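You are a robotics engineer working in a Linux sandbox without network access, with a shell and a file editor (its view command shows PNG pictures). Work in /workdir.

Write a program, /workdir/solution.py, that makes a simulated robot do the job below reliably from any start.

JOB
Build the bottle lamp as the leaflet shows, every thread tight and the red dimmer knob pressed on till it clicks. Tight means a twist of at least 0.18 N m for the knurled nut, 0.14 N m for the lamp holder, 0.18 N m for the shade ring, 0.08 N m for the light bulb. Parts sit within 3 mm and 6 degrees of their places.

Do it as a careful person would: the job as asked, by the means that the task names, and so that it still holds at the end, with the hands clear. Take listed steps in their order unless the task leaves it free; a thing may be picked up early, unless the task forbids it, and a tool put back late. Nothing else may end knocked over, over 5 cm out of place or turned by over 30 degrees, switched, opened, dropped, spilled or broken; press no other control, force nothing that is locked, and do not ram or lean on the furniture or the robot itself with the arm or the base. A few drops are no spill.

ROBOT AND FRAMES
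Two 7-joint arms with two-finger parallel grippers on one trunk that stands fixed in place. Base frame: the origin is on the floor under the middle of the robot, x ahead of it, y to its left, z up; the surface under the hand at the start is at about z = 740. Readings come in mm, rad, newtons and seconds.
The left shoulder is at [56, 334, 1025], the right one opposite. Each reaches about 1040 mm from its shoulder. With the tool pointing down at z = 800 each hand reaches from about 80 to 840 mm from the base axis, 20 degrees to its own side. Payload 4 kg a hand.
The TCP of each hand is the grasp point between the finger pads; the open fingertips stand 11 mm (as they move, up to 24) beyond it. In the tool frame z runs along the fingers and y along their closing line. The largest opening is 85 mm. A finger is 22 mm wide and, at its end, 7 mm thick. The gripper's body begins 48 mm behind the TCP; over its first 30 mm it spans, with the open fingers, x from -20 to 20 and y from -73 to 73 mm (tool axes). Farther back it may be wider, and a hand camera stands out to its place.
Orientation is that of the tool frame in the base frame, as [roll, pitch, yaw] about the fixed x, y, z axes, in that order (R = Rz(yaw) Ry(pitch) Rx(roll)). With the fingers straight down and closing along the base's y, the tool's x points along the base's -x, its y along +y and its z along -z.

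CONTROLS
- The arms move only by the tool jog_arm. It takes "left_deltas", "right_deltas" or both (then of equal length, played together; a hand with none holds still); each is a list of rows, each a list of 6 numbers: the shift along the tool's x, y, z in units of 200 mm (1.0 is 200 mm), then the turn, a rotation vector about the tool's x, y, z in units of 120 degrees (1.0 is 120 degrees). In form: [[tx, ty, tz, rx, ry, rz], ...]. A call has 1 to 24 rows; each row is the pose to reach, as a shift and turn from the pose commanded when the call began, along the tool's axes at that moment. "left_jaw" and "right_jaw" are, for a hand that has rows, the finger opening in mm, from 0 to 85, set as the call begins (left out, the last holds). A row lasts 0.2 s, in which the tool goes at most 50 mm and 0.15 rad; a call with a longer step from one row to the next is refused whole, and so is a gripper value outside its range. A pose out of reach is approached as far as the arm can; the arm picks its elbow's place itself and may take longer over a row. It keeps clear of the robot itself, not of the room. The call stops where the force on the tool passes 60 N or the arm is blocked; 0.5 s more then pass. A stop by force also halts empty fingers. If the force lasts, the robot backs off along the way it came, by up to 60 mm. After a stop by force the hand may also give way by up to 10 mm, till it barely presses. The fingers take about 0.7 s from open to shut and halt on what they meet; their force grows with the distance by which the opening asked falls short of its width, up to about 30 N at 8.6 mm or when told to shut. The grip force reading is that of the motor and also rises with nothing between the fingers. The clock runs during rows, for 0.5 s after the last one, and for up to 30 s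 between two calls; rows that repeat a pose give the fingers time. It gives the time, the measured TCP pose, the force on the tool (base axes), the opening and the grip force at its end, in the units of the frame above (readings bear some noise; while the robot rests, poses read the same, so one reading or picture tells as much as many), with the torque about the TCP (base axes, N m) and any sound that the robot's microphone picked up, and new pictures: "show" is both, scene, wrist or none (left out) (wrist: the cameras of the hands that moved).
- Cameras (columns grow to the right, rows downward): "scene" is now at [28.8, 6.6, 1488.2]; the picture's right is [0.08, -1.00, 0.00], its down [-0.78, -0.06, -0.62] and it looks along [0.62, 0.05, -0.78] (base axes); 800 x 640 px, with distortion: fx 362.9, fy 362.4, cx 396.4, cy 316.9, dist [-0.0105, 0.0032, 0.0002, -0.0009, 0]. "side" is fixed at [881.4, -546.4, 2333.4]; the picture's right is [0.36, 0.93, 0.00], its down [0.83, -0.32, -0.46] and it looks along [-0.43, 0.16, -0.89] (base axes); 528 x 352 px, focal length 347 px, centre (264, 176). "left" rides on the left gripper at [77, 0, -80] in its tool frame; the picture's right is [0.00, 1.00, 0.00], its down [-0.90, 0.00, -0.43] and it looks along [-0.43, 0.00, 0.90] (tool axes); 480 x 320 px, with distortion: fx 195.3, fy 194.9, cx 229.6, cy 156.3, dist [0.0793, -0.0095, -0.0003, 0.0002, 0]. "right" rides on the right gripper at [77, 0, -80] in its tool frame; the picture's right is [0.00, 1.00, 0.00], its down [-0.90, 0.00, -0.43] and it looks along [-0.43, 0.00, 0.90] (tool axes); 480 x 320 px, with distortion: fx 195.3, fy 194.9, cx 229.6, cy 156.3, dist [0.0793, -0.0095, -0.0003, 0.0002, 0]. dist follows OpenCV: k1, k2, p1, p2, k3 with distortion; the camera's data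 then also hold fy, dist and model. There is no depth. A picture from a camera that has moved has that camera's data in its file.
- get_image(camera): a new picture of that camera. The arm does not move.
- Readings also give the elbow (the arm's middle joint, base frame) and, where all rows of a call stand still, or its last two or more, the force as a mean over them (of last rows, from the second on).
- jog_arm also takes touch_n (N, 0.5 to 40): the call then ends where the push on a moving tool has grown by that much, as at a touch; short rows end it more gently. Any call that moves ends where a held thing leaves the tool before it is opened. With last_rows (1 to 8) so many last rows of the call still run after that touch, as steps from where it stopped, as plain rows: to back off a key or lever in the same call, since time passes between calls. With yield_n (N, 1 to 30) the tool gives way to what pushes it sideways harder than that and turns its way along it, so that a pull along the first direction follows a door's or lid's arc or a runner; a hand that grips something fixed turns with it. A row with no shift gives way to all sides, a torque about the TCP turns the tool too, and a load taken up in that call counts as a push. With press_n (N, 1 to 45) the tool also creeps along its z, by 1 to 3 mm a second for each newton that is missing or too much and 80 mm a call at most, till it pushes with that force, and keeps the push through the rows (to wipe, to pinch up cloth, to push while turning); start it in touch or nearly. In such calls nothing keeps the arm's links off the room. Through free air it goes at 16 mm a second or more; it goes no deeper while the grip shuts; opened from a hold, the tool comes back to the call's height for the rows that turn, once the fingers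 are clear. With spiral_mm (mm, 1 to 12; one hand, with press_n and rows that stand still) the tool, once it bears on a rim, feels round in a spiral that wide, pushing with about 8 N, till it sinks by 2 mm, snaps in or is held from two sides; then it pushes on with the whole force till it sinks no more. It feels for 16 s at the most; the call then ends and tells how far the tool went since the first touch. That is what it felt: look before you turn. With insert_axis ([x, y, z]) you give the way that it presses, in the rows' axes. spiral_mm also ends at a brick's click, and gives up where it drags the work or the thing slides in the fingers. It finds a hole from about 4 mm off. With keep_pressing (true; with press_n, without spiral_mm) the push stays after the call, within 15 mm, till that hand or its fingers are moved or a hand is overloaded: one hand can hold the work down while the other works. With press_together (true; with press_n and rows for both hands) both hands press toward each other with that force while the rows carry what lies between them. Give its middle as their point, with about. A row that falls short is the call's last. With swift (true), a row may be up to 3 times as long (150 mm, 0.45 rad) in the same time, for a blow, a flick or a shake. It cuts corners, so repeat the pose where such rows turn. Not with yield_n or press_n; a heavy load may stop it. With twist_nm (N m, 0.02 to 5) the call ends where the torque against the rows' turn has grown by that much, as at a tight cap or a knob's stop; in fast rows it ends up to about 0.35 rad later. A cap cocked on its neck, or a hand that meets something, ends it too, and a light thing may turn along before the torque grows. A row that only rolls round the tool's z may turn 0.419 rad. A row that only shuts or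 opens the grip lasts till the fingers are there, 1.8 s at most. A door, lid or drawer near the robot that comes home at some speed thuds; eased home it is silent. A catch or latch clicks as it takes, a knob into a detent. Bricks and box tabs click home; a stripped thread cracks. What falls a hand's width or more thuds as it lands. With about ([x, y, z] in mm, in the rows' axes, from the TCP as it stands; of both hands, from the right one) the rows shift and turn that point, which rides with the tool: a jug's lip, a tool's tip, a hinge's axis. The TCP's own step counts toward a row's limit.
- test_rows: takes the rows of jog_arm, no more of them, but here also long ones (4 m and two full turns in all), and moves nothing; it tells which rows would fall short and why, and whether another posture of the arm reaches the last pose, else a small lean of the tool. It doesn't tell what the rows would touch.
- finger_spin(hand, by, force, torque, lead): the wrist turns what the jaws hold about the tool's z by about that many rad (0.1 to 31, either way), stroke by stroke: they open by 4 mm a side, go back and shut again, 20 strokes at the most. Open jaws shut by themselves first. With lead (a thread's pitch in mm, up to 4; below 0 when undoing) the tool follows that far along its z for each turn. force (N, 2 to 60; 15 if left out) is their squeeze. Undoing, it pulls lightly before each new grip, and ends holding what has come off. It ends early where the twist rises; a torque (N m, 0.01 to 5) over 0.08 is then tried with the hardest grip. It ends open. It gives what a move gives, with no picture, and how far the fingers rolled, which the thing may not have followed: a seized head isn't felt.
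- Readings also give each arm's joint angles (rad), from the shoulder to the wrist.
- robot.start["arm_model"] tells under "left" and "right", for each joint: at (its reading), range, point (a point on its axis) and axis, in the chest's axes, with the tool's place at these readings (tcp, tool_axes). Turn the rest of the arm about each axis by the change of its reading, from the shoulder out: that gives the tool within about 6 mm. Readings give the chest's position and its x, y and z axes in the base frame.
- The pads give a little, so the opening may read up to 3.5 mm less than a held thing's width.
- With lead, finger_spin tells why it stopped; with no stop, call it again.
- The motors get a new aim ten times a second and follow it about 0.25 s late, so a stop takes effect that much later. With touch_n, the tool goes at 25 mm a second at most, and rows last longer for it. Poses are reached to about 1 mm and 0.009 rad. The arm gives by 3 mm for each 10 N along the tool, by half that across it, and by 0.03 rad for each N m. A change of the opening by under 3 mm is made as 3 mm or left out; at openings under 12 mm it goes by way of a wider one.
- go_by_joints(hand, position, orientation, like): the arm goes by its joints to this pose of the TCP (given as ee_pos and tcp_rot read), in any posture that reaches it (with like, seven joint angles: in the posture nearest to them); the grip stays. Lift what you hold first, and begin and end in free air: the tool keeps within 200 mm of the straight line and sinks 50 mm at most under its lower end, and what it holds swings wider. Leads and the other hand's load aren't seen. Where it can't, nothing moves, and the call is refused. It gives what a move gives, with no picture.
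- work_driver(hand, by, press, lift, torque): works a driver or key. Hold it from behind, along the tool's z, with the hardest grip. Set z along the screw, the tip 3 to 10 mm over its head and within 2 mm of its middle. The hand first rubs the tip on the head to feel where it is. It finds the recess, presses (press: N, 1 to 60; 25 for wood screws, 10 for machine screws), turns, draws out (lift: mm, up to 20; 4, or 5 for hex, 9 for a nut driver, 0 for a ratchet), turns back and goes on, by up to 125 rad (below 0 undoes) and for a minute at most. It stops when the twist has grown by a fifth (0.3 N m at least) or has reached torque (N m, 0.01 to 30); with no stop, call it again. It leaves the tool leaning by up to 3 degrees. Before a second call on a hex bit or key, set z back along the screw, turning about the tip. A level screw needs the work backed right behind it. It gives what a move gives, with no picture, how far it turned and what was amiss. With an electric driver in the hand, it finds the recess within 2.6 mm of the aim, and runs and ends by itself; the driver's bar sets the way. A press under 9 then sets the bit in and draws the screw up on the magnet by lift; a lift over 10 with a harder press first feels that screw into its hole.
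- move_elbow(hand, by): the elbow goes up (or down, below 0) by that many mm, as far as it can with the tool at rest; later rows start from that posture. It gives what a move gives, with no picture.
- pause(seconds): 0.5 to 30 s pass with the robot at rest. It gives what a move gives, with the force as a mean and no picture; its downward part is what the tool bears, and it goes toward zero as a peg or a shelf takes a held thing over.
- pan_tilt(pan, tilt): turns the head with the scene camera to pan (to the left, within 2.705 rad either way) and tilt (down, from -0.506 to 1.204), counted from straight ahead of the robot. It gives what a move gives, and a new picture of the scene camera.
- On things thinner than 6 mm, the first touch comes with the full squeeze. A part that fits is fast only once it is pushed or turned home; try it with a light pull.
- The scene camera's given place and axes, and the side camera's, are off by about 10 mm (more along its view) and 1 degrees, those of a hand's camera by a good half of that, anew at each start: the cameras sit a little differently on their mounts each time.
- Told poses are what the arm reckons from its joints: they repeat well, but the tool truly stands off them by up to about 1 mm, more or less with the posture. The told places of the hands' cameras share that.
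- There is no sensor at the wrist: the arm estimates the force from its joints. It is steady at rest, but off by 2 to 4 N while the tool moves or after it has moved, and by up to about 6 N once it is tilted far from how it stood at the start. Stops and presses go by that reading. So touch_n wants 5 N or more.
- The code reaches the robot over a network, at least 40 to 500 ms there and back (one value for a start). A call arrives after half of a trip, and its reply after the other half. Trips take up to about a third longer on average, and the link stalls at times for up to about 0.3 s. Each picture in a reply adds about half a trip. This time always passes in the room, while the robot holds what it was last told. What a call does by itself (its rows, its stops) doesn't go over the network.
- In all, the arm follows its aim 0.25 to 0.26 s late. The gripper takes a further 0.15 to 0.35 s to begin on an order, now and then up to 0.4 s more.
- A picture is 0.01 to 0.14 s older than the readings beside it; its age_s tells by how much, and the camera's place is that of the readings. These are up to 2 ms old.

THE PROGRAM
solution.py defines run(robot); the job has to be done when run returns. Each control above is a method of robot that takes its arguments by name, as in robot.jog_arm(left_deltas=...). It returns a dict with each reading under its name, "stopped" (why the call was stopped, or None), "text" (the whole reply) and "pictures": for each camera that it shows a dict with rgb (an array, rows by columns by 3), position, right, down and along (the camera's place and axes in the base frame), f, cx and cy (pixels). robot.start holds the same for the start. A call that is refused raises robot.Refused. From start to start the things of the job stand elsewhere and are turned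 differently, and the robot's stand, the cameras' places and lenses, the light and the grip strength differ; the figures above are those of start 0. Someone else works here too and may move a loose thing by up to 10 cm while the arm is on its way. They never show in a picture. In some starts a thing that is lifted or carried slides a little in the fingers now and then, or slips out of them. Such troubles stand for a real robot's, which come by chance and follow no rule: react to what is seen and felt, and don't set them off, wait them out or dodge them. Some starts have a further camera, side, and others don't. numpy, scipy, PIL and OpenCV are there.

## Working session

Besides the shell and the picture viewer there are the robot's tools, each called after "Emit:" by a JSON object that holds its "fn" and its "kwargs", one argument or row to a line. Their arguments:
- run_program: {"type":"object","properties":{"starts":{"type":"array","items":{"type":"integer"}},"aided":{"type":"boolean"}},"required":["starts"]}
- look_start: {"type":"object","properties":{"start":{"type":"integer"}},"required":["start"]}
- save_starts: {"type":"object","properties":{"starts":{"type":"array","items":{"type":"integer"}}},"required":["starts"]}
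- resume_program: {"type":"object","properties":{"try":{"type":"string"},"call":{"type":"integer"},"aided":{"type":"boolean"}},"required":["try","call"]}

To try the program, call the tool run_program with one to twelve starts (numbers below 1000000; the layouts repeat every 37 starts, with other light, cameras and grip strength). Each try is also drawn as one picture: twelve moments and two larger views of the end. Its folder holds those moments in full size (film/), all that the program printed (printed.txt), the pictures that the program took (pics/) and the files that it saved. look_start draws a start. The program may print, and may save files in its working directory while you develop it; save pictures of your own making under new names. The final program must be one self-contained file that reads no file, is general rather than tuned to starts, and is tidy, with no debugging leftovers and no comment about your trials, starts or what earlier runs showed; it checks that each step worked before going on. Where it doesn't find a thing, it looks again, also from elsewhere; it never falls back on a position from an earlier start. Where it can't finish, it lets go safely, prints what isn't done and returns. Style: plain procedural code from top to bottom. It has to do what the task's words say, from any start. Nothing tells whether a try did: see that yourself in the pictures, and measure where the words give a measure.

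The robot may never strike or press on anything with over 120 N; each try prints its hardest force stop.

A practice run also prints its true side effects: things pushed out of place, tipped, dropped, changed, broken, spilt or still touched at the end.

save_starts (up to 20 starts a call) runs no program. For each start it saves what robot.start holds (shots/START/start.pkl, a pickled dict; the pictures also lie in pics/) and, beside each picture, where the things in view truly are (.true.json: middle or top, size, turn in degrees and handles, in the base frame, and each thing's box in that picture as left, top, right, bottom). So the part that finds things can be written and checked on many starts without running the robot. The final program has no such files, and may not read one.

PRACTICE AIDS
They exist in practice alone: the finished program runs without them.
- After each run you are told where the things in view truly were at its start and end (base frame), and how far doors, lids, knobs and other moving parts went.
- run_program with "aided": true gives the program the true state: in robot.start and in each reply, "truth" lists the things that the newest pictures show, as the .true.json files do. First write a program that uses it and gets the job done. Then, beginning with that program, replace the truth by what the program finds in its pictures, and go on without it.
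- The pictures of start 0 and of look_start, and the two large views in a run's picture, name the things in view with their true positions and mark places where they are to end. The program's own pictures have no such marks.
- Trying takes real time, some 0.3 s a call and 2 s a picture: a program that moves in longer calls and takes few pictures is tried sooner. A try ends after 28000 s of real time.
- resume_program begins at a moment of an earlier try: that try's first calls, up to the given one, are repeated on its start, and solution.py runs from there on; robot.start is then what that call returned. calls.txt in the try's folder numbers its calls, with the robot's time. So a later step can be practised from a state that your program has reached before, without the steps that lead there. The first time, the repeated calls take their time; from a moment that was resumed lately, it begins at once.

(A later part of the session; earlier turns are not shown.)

```bash
cd /workdir && cut -c1-230 runs/018_start5/detail.txt
```

```text
    16 STEP survey 0
    18  look #0 l [ 484.  290. 1060.] [-0. 25.  0.] 
    21  look #1 l [ 408.  206. 1041.] [-60.   8.   0.] 
    24  look #2 l [ 564.  248. 1039.] [-75.  50.   0.] 
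    29  look #3 l [ 422.  217. 1045.] [40. 25.  0.] 
    35  look #4 r [ 484. -289. 1060.] [ 0. 25. -0.] 
    38  look #5 r [ 407. -206. 1040.] [60.  8. -0.] 
    41  look #6 r [ 564. -250. 1039.] [75. 50. -0.] 
    46  look #7 r [ 421. -215. 1046.] [-40.  25.  -0.] 
    46  find_parts 
            foot score 0.77 err [ 0.9 -0.2  0.5] tilt 0(0)
            shade score 0.29 err [-1.6  3.2  0. ] tilt 0(0) !!
            bottle score 0.78 err [ 1.5 -0.4  0. ] tilt 0(0)
            cup score 0.58 err [1.3 0.  0.4] tilt 0(0)
            carrier score 0.60 err [1.2 0.  0.6] tilt 0(0)
            bulb score 0.76 err [0.9 0.8 0.9] tilt 71(71)
            holder score 0.71 err [0.9 0.9 0.4] tilt 103(104)
            knob score 0.50 err [0.8 1.  0. ] tilt 0(0)
            green bead score 0.76 err [0.4 0.8 2.4] tilt 4(0)
            yellow bead score 0.74 err [ 0.6 -0.2  3.2] tilt 2(0) !!
            cap score 0.56 err [ 1.  -0.4  0.5] tilt 0(0)
            ring score 0.67 err [ 1.4  0.7 -0.1] tilt 0(0)
            nut score 0.63 err [ 0.6 -0.5  0.5] tilt 0(0)
            spacer score 0.74 err [ 1.  -0.5  0. ] tilt 0(0)
            collar score 0.38 err [ 0.4 -0.3 -0.3] tilt 0(0) (35.7s)
    46 STEP foot 0
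    84      look #8 r [ 555. -207.  965.] [60. 60.  0.] 
    84  inspect foot score 0.78 err [0.3 0.7 0.5] tilt 0(0) 
    84    plan_grasp plan_setting right merit -4.1 phi 30 tool [-10.  30.   0.] jaw 26 
    92    look #9 r [ 636.  -54. 1014.] [-10.  30.   0.] 
    92    track True foot score 0.80 err [0.4 0.3 0.5] tilt 0(0) 
   100    grip True w 10.0 
   105       jog_arm {'touch_n': 10.0} stopped in row 9 (right hand): the force on the tool changed by as much as was asked [] [552.9, 43.9, 935.3] F [-0.3, -1.5, -8.8] w 10.0
   111  set_down right 
   119      look #10 r [ 463.  117. 1002.] [140. -10.  -0.] 
   119  inspect foot score 0.73 err [-0.7  0.6  0.5] tilt 0(0) 
   127    look #11 r [468.  74. 930.] [-20.  45.  -0.] 
   127  find_shaft True 51.7 at 106 107.0 
   127 STEP knob 0
   133      look #12 r [ 484. -155.  839.] [100. -10.  -0.] 
   133  inspect knob score 0.91 err [-0.2 -0.3  0. ] tilt 0(0) 
   133    plan_grasp plan_placing right merit -17.1 phi -40 tool [-30. -40.   0.] jaw 37 
   140    look #13 r [ 490. -172.  804.] [-30. -40.  -0.] 
   140    track True knob score 0.76 err [-0.  -0.1  0. ] tilt 0(0) 
   146    grip True w 20.8 
   156    look #14 r [557. 106. 827.] [-179.  -40.    0.] 
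   156    see_hold knob moved [-4.  -0.2  5.6] 0.2 deg err [ 6.5  0.4 -1.6] tilt 0(0) !!
   156    see_lamp err [-0.2  0.6  0.5] tilt 0(0) 
   156    find_shaft True 51.3 at 106 107.0 
   159       jog_arm {'touch_n': 6.0} stopped in row 7 (right hand): the force on the tool changed by as much as was asked [] [525.8, 91.6, 813.2] F [2.2, -0.8, 0.5] w 20.8
   161       jog_arm {'press_n': 20.0, 'spiral_mm': 4.0} stopped in row 3 (right hand): it sank and bears again, or is held from two sides ['the right tool went since the first touch: [5.7, -1.6, -8.6]'] [531.6, 89.9, 804.2] F [2.
   171       jog_arm {'press_n': 32.0}  [] [531.4, 90.9, 802.6] F [-7.1, -7.6, 25.1] w 20.8
   172       jog_arm {'press_n': 45.0}  [] [531.7, 91.0, 802.4] F [-6.4, -6.5, 25.9] w 20.4
   174  press_knob False underside 775.2 
   177    look #15 r [550. 107. 830.] [-179.  -40.   -0.] 
   177    see_hold knob moved [-0.5  0.  -0.7] 3.6 deg err [ 6.5 -0.2 -1.1] tilt 3(4) !!
   177    see_lamp err [-1.6  0.4  0.5] tilt 0(0) 
   177    find_shaft True 51.2 at 105 107.0 
   180       jog_arm {'touch_n': 6.0} stopped in row 7 (right hand): the force on the tool changed by as much as was asked [] [522.4, 93.9, 811.4] F [1.2, -1.0, 0.9] w 20.4
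   182       jog_arm {'press_n': 20.0, 'spiral_mm': 4.0} stopped in row 3 (right hand): it sank and bears again, or is held from two sides ['the right tool went since the first touch: [-9.2, 8.6, -9.6]'] [513.5, 102.9, 801.6] F [2
   191       jog_arm {'press_n': 32.0}  [] [513.1, 103.3, 801.2] F [-5.4, -6.5, 25.9] w 20.4
   192       jog_arm {'press_n': 45.0}  [] [512.8, 103.4, 801.5] F [-10.7, -11.3, 44.3] w 20.4
   194  press_knob False underside 776.3 
   199    look #16 r [549. 109. 827.] [-180.  -44.    0.] 
   199    see_hold knob moved [ 0.1 -0.1  0.2] 3.1 deg err [ 8.  -0.4 -1.5] tilt 3(3) !!
   199    see_lamp err [-2.5  0.7  0.5] tilt 0(0) !! 
   199    find_shaft True 51.0 at 94 97.0 
   202       jog_arm {'touch_n': 6.0} stopped in row 7 (right hand): the force on the tool changed by as much as was asked [] [543.9, 95.7, 811.0] F [1.3, -0.4, 0.2] w 20.4
   204       jog_arm {'press_n': 20.0, 'spiral_mm': 4.0} stopped in row 3 (right hand): it sank and bears again, or is held from two sides ['the right tool went since the first touch: [7.0, -1.8, -8.2]'] [550.9, 94.0, 802.6] F [1.
   214       jog_arm {'press_n': 32.0}  [] [551.3, 94.2, 801.9] F [-7.1, -6.6, 25.5] w 20.4
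   216       jog_arm {'press_n': 45.0}  ['heard: snap'] [551.1, 94.7, 801.0] F [-13.5, -10.3, 44.9] w 20.4
   217  press_knob True underside 776.6 
   217       jog_arm {}  ['heard: pop'] [551.1, 94.3, 801.9] F [1.8, -0.6, -0.9] w 30.4
   224      look #17 r [511.  95. 914.] [180. -10.  -0.] 
   224    see_lamp err [-0.7  0.5  0.5] tilt 0(0) 
   224  see_on_lamp rise -2.3 knob score -1.00 err [ 1.9 -0.7 -1. ] tilt 0(0) true [779.0, 794.0] 
   224 STEP cup 0
   234      look #18 r [422. 258. 859.] [-80. -10.  -0.] 
   234  inspect cup score 0.64 err [-0.3 -0.4  0.4] tilt 0(0) 
   234    plan_grasp plan_placing right merit -15.0 phi 50 tool [100.  50.   0.] jaw 75 
   247    look #19 r [417. 280. 800.] [100.  50.   0.] 
   247    track True cup score 0.72 err [-0.5 -0.1  0.4] tilt 0(0) 
   254    grip True w 59.5 
   259    look #20 r [ 589.   76. 1040.] [103.  50.   0.] 
   259    see_hold cup moved [-0.3 -0.1  0.2] 2.2 deg err [-0.2 -0.5 -1.2] tilt 2(0)
   259    see_lamp err [0.6 0.1 0.5] tilt 0(0) 
   263       jog_arm {'touch_n': 6.0} stopped in row 10 (right hand): the force on the tool changed by as much as was asked [] [567.5, 37.4, 972.5] F [0.7, 0.9, -0.7] w 59.5
   272       jog_arm {'touch_n': 6.0} stopped in row 12 (right hand): the force on the tool changed by as much as was asked [] [568.4, 36.9, 799.0] F [-0.2, 0.7, 0.8] w 59.5
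   275  lower_part True underside 777.3 
   280      look #21 r [610. -31. 846.] [120.  60.  -0.] 
   280    see_lamp err [ 0.3 -0.1  0.5] tilt 0(0) 
   280  see_on_lamp rise 1.0 cup score -1.00 err [-0.7 -0.1  0.4] tilt 0(0) true [777.0, 790.0] 
   280 STEP bottle 0
   289      look #22 r [565. 119. 954.] [-80. -10.  -0.] 
   289  inspect bottle score 0.68 err [-0.3 -0.1  0. ] tilt 0(0) 
   289    plan_grasp plan_placing left merit -4.0 phi 30 tool [-90.  30.   0.] jaw 42 
   302    look #23 l [555. 184. 906.] [-90.  30.   0.] 
   302    track True bottle score 0.76 err [-0.   0.1  0. ] tilt 0(0) 
   308    grip True w 26.0 
   314    look #24 l [ 481.   40. 1109.] [19. 30. -0.] 
   314    see_hold bottle moved [ 0.3  0.1 -0.7] 0.7 deg err [0.6 0.2 1.1] tilt 0(1)
   314    see_lamp err [ 1.  -0.   0.5] tilt 0(0) 
   327       jog_arm {'touch_n': 6.0} stopped in row 1 (left hand): the force on the tool changed by as much as was asked [] [561.8, 41.3, 900.2] F [0.0, -2.1, 1.0] w 25.6
   329  lower_part True underside 783.1 
   338      look #25 l [510.  22. 986.] [-160.  -10.   -0.] 
   338    see_lamp err [ 2.1 -0.1  0.5] tilt 0(0) 
   338  see_on_lamp rise 2.0 bottle score -1.00 err [ 2.1 -1.1 -0.5] tilt 0(0) !! true [782.0, 902.0] 
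   338 STEP collar 0
   342      look #26 l [617. 359. 844.] [-100.  -10.    0.] 
   342  inspect collar score 0.60 err [ 1.6  0.9 -0.3] tilt 0(0) 
   342    plan_grasp plan_placing left merit -9.8 phi 30 tool [110.  30.   0.] jaw 52 
   353    look #27 l [622. 375. 804.] [110.  30.   0.] 
   353    track True collar score 0.56 err [1. 0. 1.] tilt 1(0) 
   353    plan_grasp plan_placing left merit -7.7 phi 30 tool [41. 29.  1.] jaw 52 
   357    look #28 l [618. 376. 805.] [41. 29.  1.] 
   357    track True collar score 0.49 err [ 0.9 -0.7  1. ] tilt 3(0) 
   363    grip True w 36.8 
   374    look #29 l [ 593.   87. 1020.] [-120.   30.   -0.] 
   374    see_hold collar moved [-1.3 -0.1  2.3] 1.2 deg err [ 0.7  0.3 -1.3] tilt 1(3)
   374    see_lamp err [0.6 0.2 0.5] tilt 0(0) 
   377       jog_arm {'touch_n': 6.0} stopped in row 24 (left hand): the force on the tool changed by as much as was asked [] [568.7, 47.3, 901.6] F [-0.6, 0.7, 2.8] w 36.8
   383  lower_part True underside 874.1 
   390      look #30 l [587.  43. 968.] [ -0. -10.  -0.] 
   390    see_lamp err [0.2 0.3 0.5] tilt 0(0) 
   390  see_on_lamp rise -1.2 collar score -1.00 err [ 0.2  0.3 -0.8] tilt 0(1) true [873.0, 888.0] 
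   390 STEP cap 0
   395      look #31 l [461. 102. 843.] [-80. -10.   0.] 
   395  inspect cap score 0.73 err [-0.2  0.   0.5] tilt 0(0) 
   395    plan_grasp plan_placing right merit -12.6 phi 30 tool [-20.  30.   0.] jaw 50 
   405    look #32 r [454. 123. 806.] [-20.  30.   0.] 
   405    track False cap score 0.73 err [-1.2 59.   0.5] tilt 0(0) !! 
   405 FAILED cap it is no longer where it was ['fit_part', 'put_on', 'fetch', 'pick']
   405 STEP cap 1
   409      look #33 r [472. 132. 843.] [ 40. -10.   0.] 
   409  inspect cap none 
   412      look #34 r [474. 122. 945.] [-0. 10.  0.] 
   418        look #35 r [440.  69. 842.] [160. -10.  -0.] 
   418    inspect cap score 0.74 err [-0.3 -0.3  0.5] tilt 0(0) 
   418  hunt cap 
   418    plan_grasp plan_placing right merit -8.9 phi 30 tool [-0. 30.  0.] jaw 50 
   424    look #36 r [453.  62. 805.] [-0. 30.  0.] 
   424    track True cap score 0.84 err [-0.5 -0.3  0.5] tilt 0(0) 
   431    grip True w 33.5 
   436    look #37 r [ 564.   -7. 1019.] [64. 30.  0.] 
   436    see_hold cap moved [-0.1 -0.1 -0. ] 0.2 deg err [-0.  -0.2 -0.6] tilt 0(0)
   436    see_lamp err [-0.1  1.   0.5] tilt 0(0) 
   439       jog_arm {'touch_n': 6.0} stopped in row 6 (right hand): the force on the tool changed by as much as was asked [] [563.6, 38.5, 993.9] F [0.4, 0.9, -1.2] w 33.5
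   441       jog_arm {'touch_n': 6.0} stopped in row 7 (right hand): the force on the tool changed by as much as was asked [] [563.8, 38.2, 970.4] F [0.0, 0.6, -0.7] w 33.5
   443       jog_arm {'touch_n': 6.0} stopped in row 9 (right hand): the force on the tool changed by as much as was asked [] [563.8, 38.4, 937.6] F [0.9, -0.6, -0.4] w 33.5
   446       jog_arm {'touch_n': 6.0} stopped in row 5 (right hand): the force on the tool changed by as much as was asked [] [563.3, 38.5, 920.1] F [0.4, 0.1, -1.0] w 33.5
   448  lower_part True underside 893.8 
   455      look #38 r [548.  50. 986.] [160. -10.  -0.] 
   455    see_lamp err [0.2 0.  0.5] tilt 0(0) 
   455  see_on_lamp rise 0.1 cap score -1.00 err [ 0.2 -1.   0. ] tilt 0(0) true [894.0, 907.0] 
   455 STEP yellow bead 0
   463      look #39 r [415. 201. 848.] [-40. -10.   0.] 
   463  inspect yellow bead score 0.80 err [-1.   1.5 -0.6] tilt 4(0) 
   463    plan_grasp plan_placing right merit -1.1 phi 30 tool [132.  34.   0.] jaw 48 
   473    look #40 r [406. 207. 807.] [132.  34.  -0.] 
   473    track True yellow bead score 0.80 err [-0.1 -0.4  1.6] tilt 3(0) 
   473    plan_grasp plan_placing right merit -1.1 phi 30 tool [22. 27. -1.] jaw 48 
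   482    look #41 r [395. 209. 809.] [22. 27. -1.] 
   482    track True yellow bead score 0.84 err [ 0.  -0.3  2.3] tilt 2(0) 
   488    grip True w 30.8 
   491    look #42 r [ 521.   16. 1018.] [40. 30. -0.] 
   491    see_hold yellow bead moved [0.2 0.1 0.6] 0.4 deg err [-1.  -0.5  1.8] tilt 0(1)
   491    see_lamp err [-0.4  1.4  0.5] tilt 0(0) 
   494       jog_arm {'touch_n': 6.0} stopped in row 5 (right hand): the force on the tool changed by as much as was asked [] [559.7, 40.0, 1003.9] F [0.1, 0.0, -1.7] w 30.8
   496       jog_arm {'press_n': 8.0, 'spiral_mm': 4.0} stopped in row 3 (right hand): it sank and bears again, or is held from two sides ['the right tool went since the first touch: [0.2, -1.8, -70.3]'] [559.5, 38.1, 933.3] F [1.
   505       jog_arm {'touch_n': 6.0} stopped in row 2 (right hand): the force on the tool changed by as much as was asked [] [559.7, 38.2, 933.2] F [1.3, 0.8, 0.4] w 30.4
   506  lower_part True underside 908.7 
   515      look #43 r [487.  73. 934.] [-20.  80.  -0.] 
   515    see_lamp err [1.2 0.4 0.5] tilt 0(0) 
   515  see_on_lamp rise 0.9 yellow bead score -1.00 err [ 1.2  0.4 -0.5] tilt 0(0) true [907.0, 929.0] 
   515 STEP spacer 0
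   518      look #44 r [496. 290. 795.] [20. 60. -0.] 
   518  inspect spacer score 0.67 err [1.7 1.7 0. ] tilt 0(0) !! 
   518    plan_grasp plan_placing left merit -12.2 phi 0 tool [-0. -0.  0.] jaw 38 
   531    look #45 l [563. 316. 804.] [-0.  0. -0.] 
   531    track True spacer score 0.51 err [ 1.4 -0.   1. ] tilt 1(0) 
   536    grip True w 22.0 
   541    look #46 l [ 593.   59. 1018.] [-71.   0.   0.] 
   541    see_hold spacer moved [-3.3 -0.1  4. ] 0.1 deg err [ 0.3  2.9 -2.7] tilt 0(1) !!
   541    see_lamp err [0.8 1.3 0.5] tilt 0(0) 
   544       jog_arm {'touch_n': 6.0} stopped in row 6 (left hand): the force on the tool changed by as much as was asked [] [567.6, 41.7, 1001.3] F [0.1, -1.2, 0.1] w 22.0
   546       jog_arm {'touch_n': 6.0} stopped in row 5 (left hand): the force on the tool changed by as much as was asked [] [567.4, 42.1, 989.7] F [0.0, -0.1, 0.1] w 22.0
   548       jog_arm {'touch_n': 6.0} stopped in row 3 (left hand): the force on the tool changed by as much as was asked [] [567.7, 42.0, 986.7] F [0.0, -0.1, -1.6] w 22.0
   549       jog_arm {'touch_n': 6.0} stopped in row 2 (left hand): the force on the tool changed by as much as was asked [] [567.5, 42.2, 984.6] F [0.0, -0.1, -2.5] w 22.0
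   551  lower_part False underside 955.6 
   554    look #47 l [ 597.   41. 1022.] [-101.   -0.   -0.] 
   554    see_hold spacer moved [ 0.   0.  -0.2] 0.1 deg err [ 1.4  2.2 -3.7] tilt 0(2) !!
   554    see_lamp err [1.  0.7 0.5] tilt 0(0) 
   556       jog_arm {'touch_n': 6.0} stopped in row 5 (left hand): the force on the tool changed by as much as was asked [] [566.4, 40.7, 1002.9] F [0.9, -0.4, 0.9] w 22.0
   558       jog_arm {'touch_n': 6.0} stopped in row 3 (left hand): the force on the tool changed by as much as was asked [] [566.5, 40.5, 1003.1] F [0.3, -0.4, 1.5] w 22.0
   559       jog_arm {'press_n': 8.0, 'spiral_mm': 4.0} stopped in row 3 (left hand): it sank and bears again, or is held from two sides ['the left tool went since the first touch: [0.3, 2.2, -47.6]'] [566.9, 43.0, 955.3] F [0.3, 
   566  lower_part True underside 926.4 
   578      look #48 l [506.  -7. 947.] [40. 80. -0.] 
   578    see_lamp err [1.4 0.4 0.5] tilt 0(0) 
   578  see_on_lamp rise -0.7 spacer score -1.00 err [ 1.4  0.4 -0.5] tilt 0(0) true [929.0, 939.0] 
   578 STEP green bead 0
   585      look #49 l [650. 135. 842.] [120. -10.   0.] 
   585  inspect green bead score 0.91 err [ 0.3 -0.5  0. ] tilt 0(0) 
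   585    plan_grasp plan_placing left merit -2.5 phi 30 tool [-70.  30.   0.] jaw 43 
   597    look #50 l [657. 125. 806.] [-70.  30.   0.] 
   597    track True green bead score 0.86 err [ 0.2 -0.4  0. ] tilt 0(0) 
   602    grip True w 26.4 
   606    look #51 l [ 549.   73. 1021.] [-51.  31.  -0.] 
   606    see_hold green bead moved [-1.  -0.  -0.2] 2.1 deg err [ 0.2 -0.2  0.7] tilt 2(0)
   606    see_lamp err [ 1.8 -0.3  0.5] tilt 0(0) 
   609       jog_arm {'touch_n': 6.0} stopped in row 5 (left hand): the force on the tool changed by as much as was asked [] [565.7, 45.6, 1003.3] F [0.3, -1.4, 0.4] w 26.4
   610       jog_arm {'press_n': 8.0, 'spiral_mm': 4.0}  ['the left tool went since the first touch: [-0.4, -0.5, -1.0]'] [564.8, 45.1, 964.7] F [2.9, -0.4, 7.0] w 25.6
   632  lower_part True underside 937.9 
   639      look #52 l [ 554.   37. 1029.] [-160.  -10.   -0.] 
   639    see_lamp err [ 0.8 -0.1  0.5] tilt 0(0) 
   639  see_on_lamp rise 1.0 green bead score -1.00 err [ 1.8 -0.1 -0.5] tilt 0(0) true [939.0, 957.0] 
   639 STEP nut 0
   643      look #53 l [655. 284. 836.] [-120.  -10.   -0.] 
   643  inspect nut score 0.60 err [ 0.3 -0.2  0.5] tilt 0(0) 
   643    plan_grasp plan_placing left merit -9.1 phi 20 tool [20. 20.  0.] jaw 42 
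   650    look #54 l [662. 297. 805.] [20. 20. -0.] 
   650    track True nut score 0.40 err [ 0.3 -0.3  0.5] tilt 0(0) 
   656    grip True w 26.8 
   662    look #55 l [ 583.   71. 1021.] [-96.  20.  -0.] 
   662    see_hold nut moved [-0.1 -0.   0.6] 0.1 deg err [-0.1  0.4 -0.1] tilt 0(0)
   662    see_lamp err [-0.1  0.2  0.5] tilt 0(0) 
   667  lower_part True underside 965.3 
   674      look #56 l [ 574.   57. 1044.] [ 60. -10.   0.] 
   674    see_lamp err [-0.4 -0.4  0.5] tilt 0(0) 
   674  see_on_lamp rise 10.0 nut score -1.00 err [-0.4 -0.4  1. ] tilt 0(0) true [966.0, 977.0] 
   679    look #57 l [ 567.   42. 1024.] [-30.  -0.  -0.] 
   679    see_lamp err [-0.1 -0.2  0.5] tilt 0(0) 
   684       finger_spin {}  ['fingers rolled: 12.497'] [566.5, 42.8, 989.8] F [0.3, -1.6, -0.6] w 40.4
   744       finger_spin {}  ['fingers rolled: 12.497'] [566.6, 43.2, 987.4] F [0.4, -1.0, -1.0] w 40.0
   794       finger_spin {}  ['fingers rolled: 12.497'] [566.7, 43.1, 984.2] F [0.2, -0.9, 0.7] w 38.7
   853       finger_spin {} the twist at the wrist rose to the torque asked for ['fingers rolled: 0.367'] [566.7, 43.1, 984.5] F [1.9, 0.2, -0.4] w 38.7
   878  screw_down True 
   882      look #58 l [ 575.   57. 1044.] [ 60. -10.  -0.] 
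   882    see_lamp err [ 1.  -0.1  0.5] tilt 0(0) 
   882  see_on_lamp rise 0.8 nut score -1.00 err [ 1.  -0.1  0.8] tilt 0(0) true [957.0, 968.0] 
   882 STEP holder 0
   885      look #59 l [ 453. -191.  869.] [ 60. -10.   0.] 
   885  inspect holder score 0.67 err [-0.1 -0.2  0.4] tilt 103(104) 
   885    plan_grasp plan_placing right merit -11.9 phi 70 tool [102. -33.   0.] jaw 44 
   897    look #60 r [ 434. -198.  826.] [102. -33.   0.] 
   897    track True holder score 0.58 err [-0.1 -0.2  0.4] tilt 103(104) 
   904    grip True w 27.2 
   911    look #61 r [ 461.  100. 1036.] [-15.  70.  -0.] 
   911    see_hold holder moved [ 0.9  0.4 -1.4] 2.5 deg err [-1.6 -0.1  1.8] tilt 3(1)
   911    see_lamp err [ 1.  -0.6  0.5] tilt 0(0) 
   914       jog_arm {'touch_n': 6.0} stopped in row 4 (right hand): the force on the tool changed by as much as was asked [] [554.3, 45.8, 1019.2] F [2.7, -0.8, 1.0] w 27.2
   916       jog_arm {'press_n': 8.0, 'spiral_mm': 4.0}  ['the right tool went since the first touch: [-1.6, -2.6, -0.2]'] [552.3, 43.4, 1018.5] F [7.1, 5.5, 6.9] w 27.2
   934       jog_arm {'touch_n': 6.0} stopped in row 1 (right hand): the force on the tool changed by as much as was asked [] [553.1, 44.6, 1018.3] F [4.6, 1.6, -0.9] w 27.2
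   935  lower_part True underside 976.0 
   940      look #62 r [ 472.   76. 1025.] [-20.  80.   0.] 
   940    see_lamp err [ 1.1 -0.4  0.5] tilt 0(0) 
   940  see_on_lamp rise 5.0 holder score -1.00 err [ 1.1 -0.4  0. ] tilt 0(0) true [975.0, 1027.0] 
   948    look #63 l [ 569.   42. 1056.] [-30.  -0.   0.] 
   948    see_lamp err [0.7 1.1 0.5] tilt 0(0) 
   954       finger_spin {}  ['fingers rolled: 12.497'] [567.9, 41.7, 1023.7] F [0.2, -0.2, -0.4] w 41.6
  1016       finger_spin {} the twist at the wrist rose to the torque asked for ['fingers rolled: 5.585'] [567.4, 41.9, 1021.7] F [0.1, 0.6, -0.3] w 41.6
  1048  screw_down True 
  1054      look #64 l [ 585.  142. 1025.] [-100.   80.    0.] 
  1054    see_lamp err [ 0.3 -0.8  0.5] tilt 0(0) 
  1054  see_on_lamp rise 0.5 holder score -1.00 err [ 0.3 -0.8  0.5] tilt 0(0) true [970.0, 1022.0] 
  1054 STEP carrier 0
  1060      look #65 l [ 449. -323.  805.] [-100.   60.   -0.] 
  1060  inspect carrier score 0.75 err [ 0.8 -1.   0.6] tilt 0(0) 
  1060    plan_grasp plan_placing right merit -12.1 phi 10 tool [85. 10.  0.] jaw 57 
  1070    look #66 r [ 434. -400.  803.] [85. 10.  0.] 
  1070    track True carrier score 0.68 err [0.4 1.6 4.1] tilt 1(0) !! 
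  1070    plan_grasp plan_placing right merit -5.2 phi 10 tool [-95.   9.   0.] jaw 57 
  1080    look #67 r [ 435. -395.  804.] [-95.   9.   0.] 
  1080    track True carrier score 0.62 err [-0.1  0.3  0.6] tilt 0(0) 
  1080    plan_grasp plan_placing right merit -12.1 phi 10 tool [85. 10.  0.] jaw 57 
  1089    look #68 r [ 434. -399.  803.] [85. 10. -0.] 
  1089    track True carrier score 0.68 err [-0.3  0.3  0.6] tilt 0(0) 
  1096    grip True w 42.0 
  1101    look #69 r [ 538.   41. 1089.] [ 4. 10. -0.] 
  1101    see_hold carrier moved [ 0.5  0.2 -1.2] 1.1 deg err [ 1.2 -1.1  0.9] tilt 2(1)
  1101    see_lamp err [ 1.5 -1.8  0.5] tilt 0(0) !! 
  1104       jog_arm {'touch_n': 6.0} stopped in row 9 (right hand): the force on the tool changed by as much as was asked [] [566.6, 41.1, 1018.3] F [0.4, 0.9, 0.7] w 42.0
  1108  lower_part True underside 993.5 
  1117      look #70 r [ 547.   39. 1086.] [180. -10.  -0.] 
  1117    see_lamp err [-1.8 -0.3  0.5] tilt 0(0) 
  1117  see_on_lamp rise None carrier score 0.57 err [-3.9  0.2  1.9] tilt 6(0) !! true [992.0, 1005.0] 
  1117 FAILED carrier it does not sit right on the lamp ['fit_part']
  1117 STEP carrier 1
  1119      look #71 r [ 544.   42. 1088.] [-180.  -10.   -0.] 
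  1119    see_lamp err [-0.6  0.   0.5] tilt 0(0) 
  1119  see_on_lamp rise 2.6 carrier score -1.00 err [-1.6  1.  -0.4] tilt 0(0) true [992.0, 1005.0] 
  1119 STEP ring 0
  1124      look #72 r [ 641. -227.  845.] [100. -10.   0.] 
  1124  inspect ring score 0.66 err [-0.6  0.8 -0.1] tilt 0(0) 
  1124    plan_grasp plan_placing right merit -9.3 phi 20 tool [-100.   20.    0.] jaw 56 
  1135    look #73 r [ 646. -247.  805.] [-100.   20.    0.] 
  1135    track True ring score 0.68 err [-0.4  0.3 -0.1] tilt 0(0) 
  1142    grip True w 39.6 
  1151    look #74 r [ 544.    4. 1063.] [83. 20. -0.] 
  1151    see_hold ring moved [ 0.7  0.  -1.2] 3.3 deg err [ 0.4 -0.5  1.3] tilt 4(0)
  1151    see_lamp err [ 0.3 -0.2  0.5] tilt 0(0) 
  1154       jog_arm {'touch_n': 6.0} stopped in row 7 (right hand): the force on the tool changed by as much as was asked [] [566.8, 40.0, 1033.0] F [0.0, 0.4, 0.4] w 39.3
  1157       jog_arm {'touch_n': 6.0} stopped in row 1 (right hand): the force on the tool changed by as much as was asked [] [566.8, 40.0, 1033.0] F [0.1, 0.2, 0.2] w 39.3
  1158  lower_part True underside 1008.8 
  1164      look #75 r [ 546.   42. 1096.] [-180.  -10.    0.] 
  1164    see_lamp err [-0.7 -0.5  0.5] tilt 0(0) 
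  1164  see_on_lamp rise 3.8 ring score -1.00 err [-0.7 -0.5 -2.3] tilt 0(0) true [1007.0, 1019.0] 
  1175    look #76 l [ 566.   43. 1061.] [-30.  -0.  -0.] 
  1175    see_lamp err [-0.   0.2  0.5] tilt 0(0) 
  1180       finger_spin {}  ['fingers rolled: 12.497'] [567.1, 41.7, 1027.1] F [0.9, -0.1, 0.0] w 57.6
  1243       finger_spin {} the twist at the wrist rose to the torque asked for ['fingers rolled: 6.493'] [567.4, 41.4, 1025.5] F [-0.2, -0.3, -1.3] w 57.6
  1287  screw_down True 
  1290      look #77 l [ 551.   28. 1097.] [-140.  -10.   -0.] 
  1290    see_lamp err [ 0.8 -0.8  0.5] tilt 0(0) 
  1290  see_on_lamp rise 0.2 ring score -1.00 err [ 0.8 -0.8  0.1] tilt 0(0) true [1001.0, 1013.0] 
  1290 STEP bulb 0
  1296      look #78 l [519. -92. 873.] [  0. -10.  -0.] 
  1296  inspect bulb score 0.76 err [ 1.4 -0.4  0.9] tilt 71(71) 
  1296    plan_grasp plan_placing right merit -0.0 phi 30 tool [-71. -41.   0.] jaw 58 
  1296 FAILED bulb no clear way for the left hand ['fit_part', 'put_on', 'fetch', 'pick', 'travel', 'park', 'travel']
  1296 STEP bulb 1
  1302      look #79 l [ 456. -105.  872.] [-160.  -10.   -0.] 
  1302  inspect bulb score 0.74 err [ 0.5 -0.3  0.9] tilt 71(71) 
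  1302    plan_grasp plan_placing right merit 4.2 phi 30 tool [-71. -41.   0.] jaw 58 
  1314    look #80 r [ 493. -114.  825.] [-71. -41.  -0.] 
  1314    track True bulb score 0.67 err [ 0.6 -0.4  0.9] tilt 71(71) 
  1321    grip True w 41.2 
  1329    look #81 r [ 514.    3. 1098.] [83. 30. -0.] 
  1329    see_hold bulb moved [-0.2  0.1  0.6] 0.0 deg err [-0.1  0.1  0.2] tilt 0(1)
  1329    see_lamp err [-0.9 -0.4  0.5] tilt 0(0) 
  1332       jog_arm {'touch_n': 6.0} stopped in row 6 (right hand): the force on the tool changed by as much as was asked [] [565.9, 34.7, 1072.3] F [1.2, 0.6, 0.5] w 41.2
  1334  lower_part True underside 1011.5 
  1343      look #82 r [ 547.  -64. 1071.] [80. 80. -0.] 
  1343    see_lamp err [0.2 1.  0.5] tilt 0(0) 
  1343  see_on_lamp rise 9.8 bulb score -1.00 err [ 0.2  1.  -0.5] tilt 0(0) true [1011.0, 1080.0] 
  1352    look #83 l [ 567.   43. 1097.] [-30.  -0.   0.] 
  1352    see_lamp err [ 0.2 -0.1  0.5] tilt 0(0) 
  1358       finger_spin {}  ['fingers rolled: 12.497'] [567.4, 41.9, 1063.9] F [-0.5, 0.2, -1.8] w 60.1
  1418       finger_spin {} the twist at the wrist rose to the torque asked for ['fingers rolled: 6.126'] [567.3, 42.2, 1061.4] F [0.2, 0.2, -0.4] w 60.1
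  1464  screw_down True 
  1471      look #84 l [ 548.  147. 1071.] [-80.  80.  -0.] 
  1471    see_lamp err [ 0.8 -0.7  0.5] tilt 0(0) 
  1471  see_on_lamp rise 0.8 bulb score -1.00 err [ 0.8 -0.7  1.3] tilt 0(0) true [1003.0, 1072.0] 
  1471 STEP shade 0
  1479      look #85 r [ 601. -474.  944.] [40. 60. -0.] 
  1479  inspect shade score 0.38 err [-2.  -1.4  0. ] tilt 0(0) !! 
  1479    plan_grasp plan_placing right merit -1.3 phi 30 tool [16. 30.  0.] jaw 34 
  1483    look #86 r [ 704. -390.  903.] [16. 30.  0.] 
  1483    track True shade score 0.26 err [0.1 0.2 0. ] tilt 0(0) 
  1489    grip True w 17.9 
  1496    look #87 r [ 450.  108. 1207.] [ 4. 30. -0.] 
  1496    see_hold shade moved [-0.4 -0.3  0.3] 0.5 deg err [-0.1 -0.1 -0.5] tilt 0(0)
  1496    see_lamp err [ 0.3 -0.2  0.5] tilt 0(0) 
  1505  lower_part True underside 994.9 
  1513      look #88 r [ 536. -132. 1137.] [80. 80.  0.] 
  1513    see_lamp err [1.9 3.7 0.5] tilt 0(0) !! 
  1513  see_on_lamp rise -4.7 shade score -1.00 err [1.9 5.7 0. ] tilt 0(0) !! true [995.0, 1111.0] 
  1513 STEP hands 0
```

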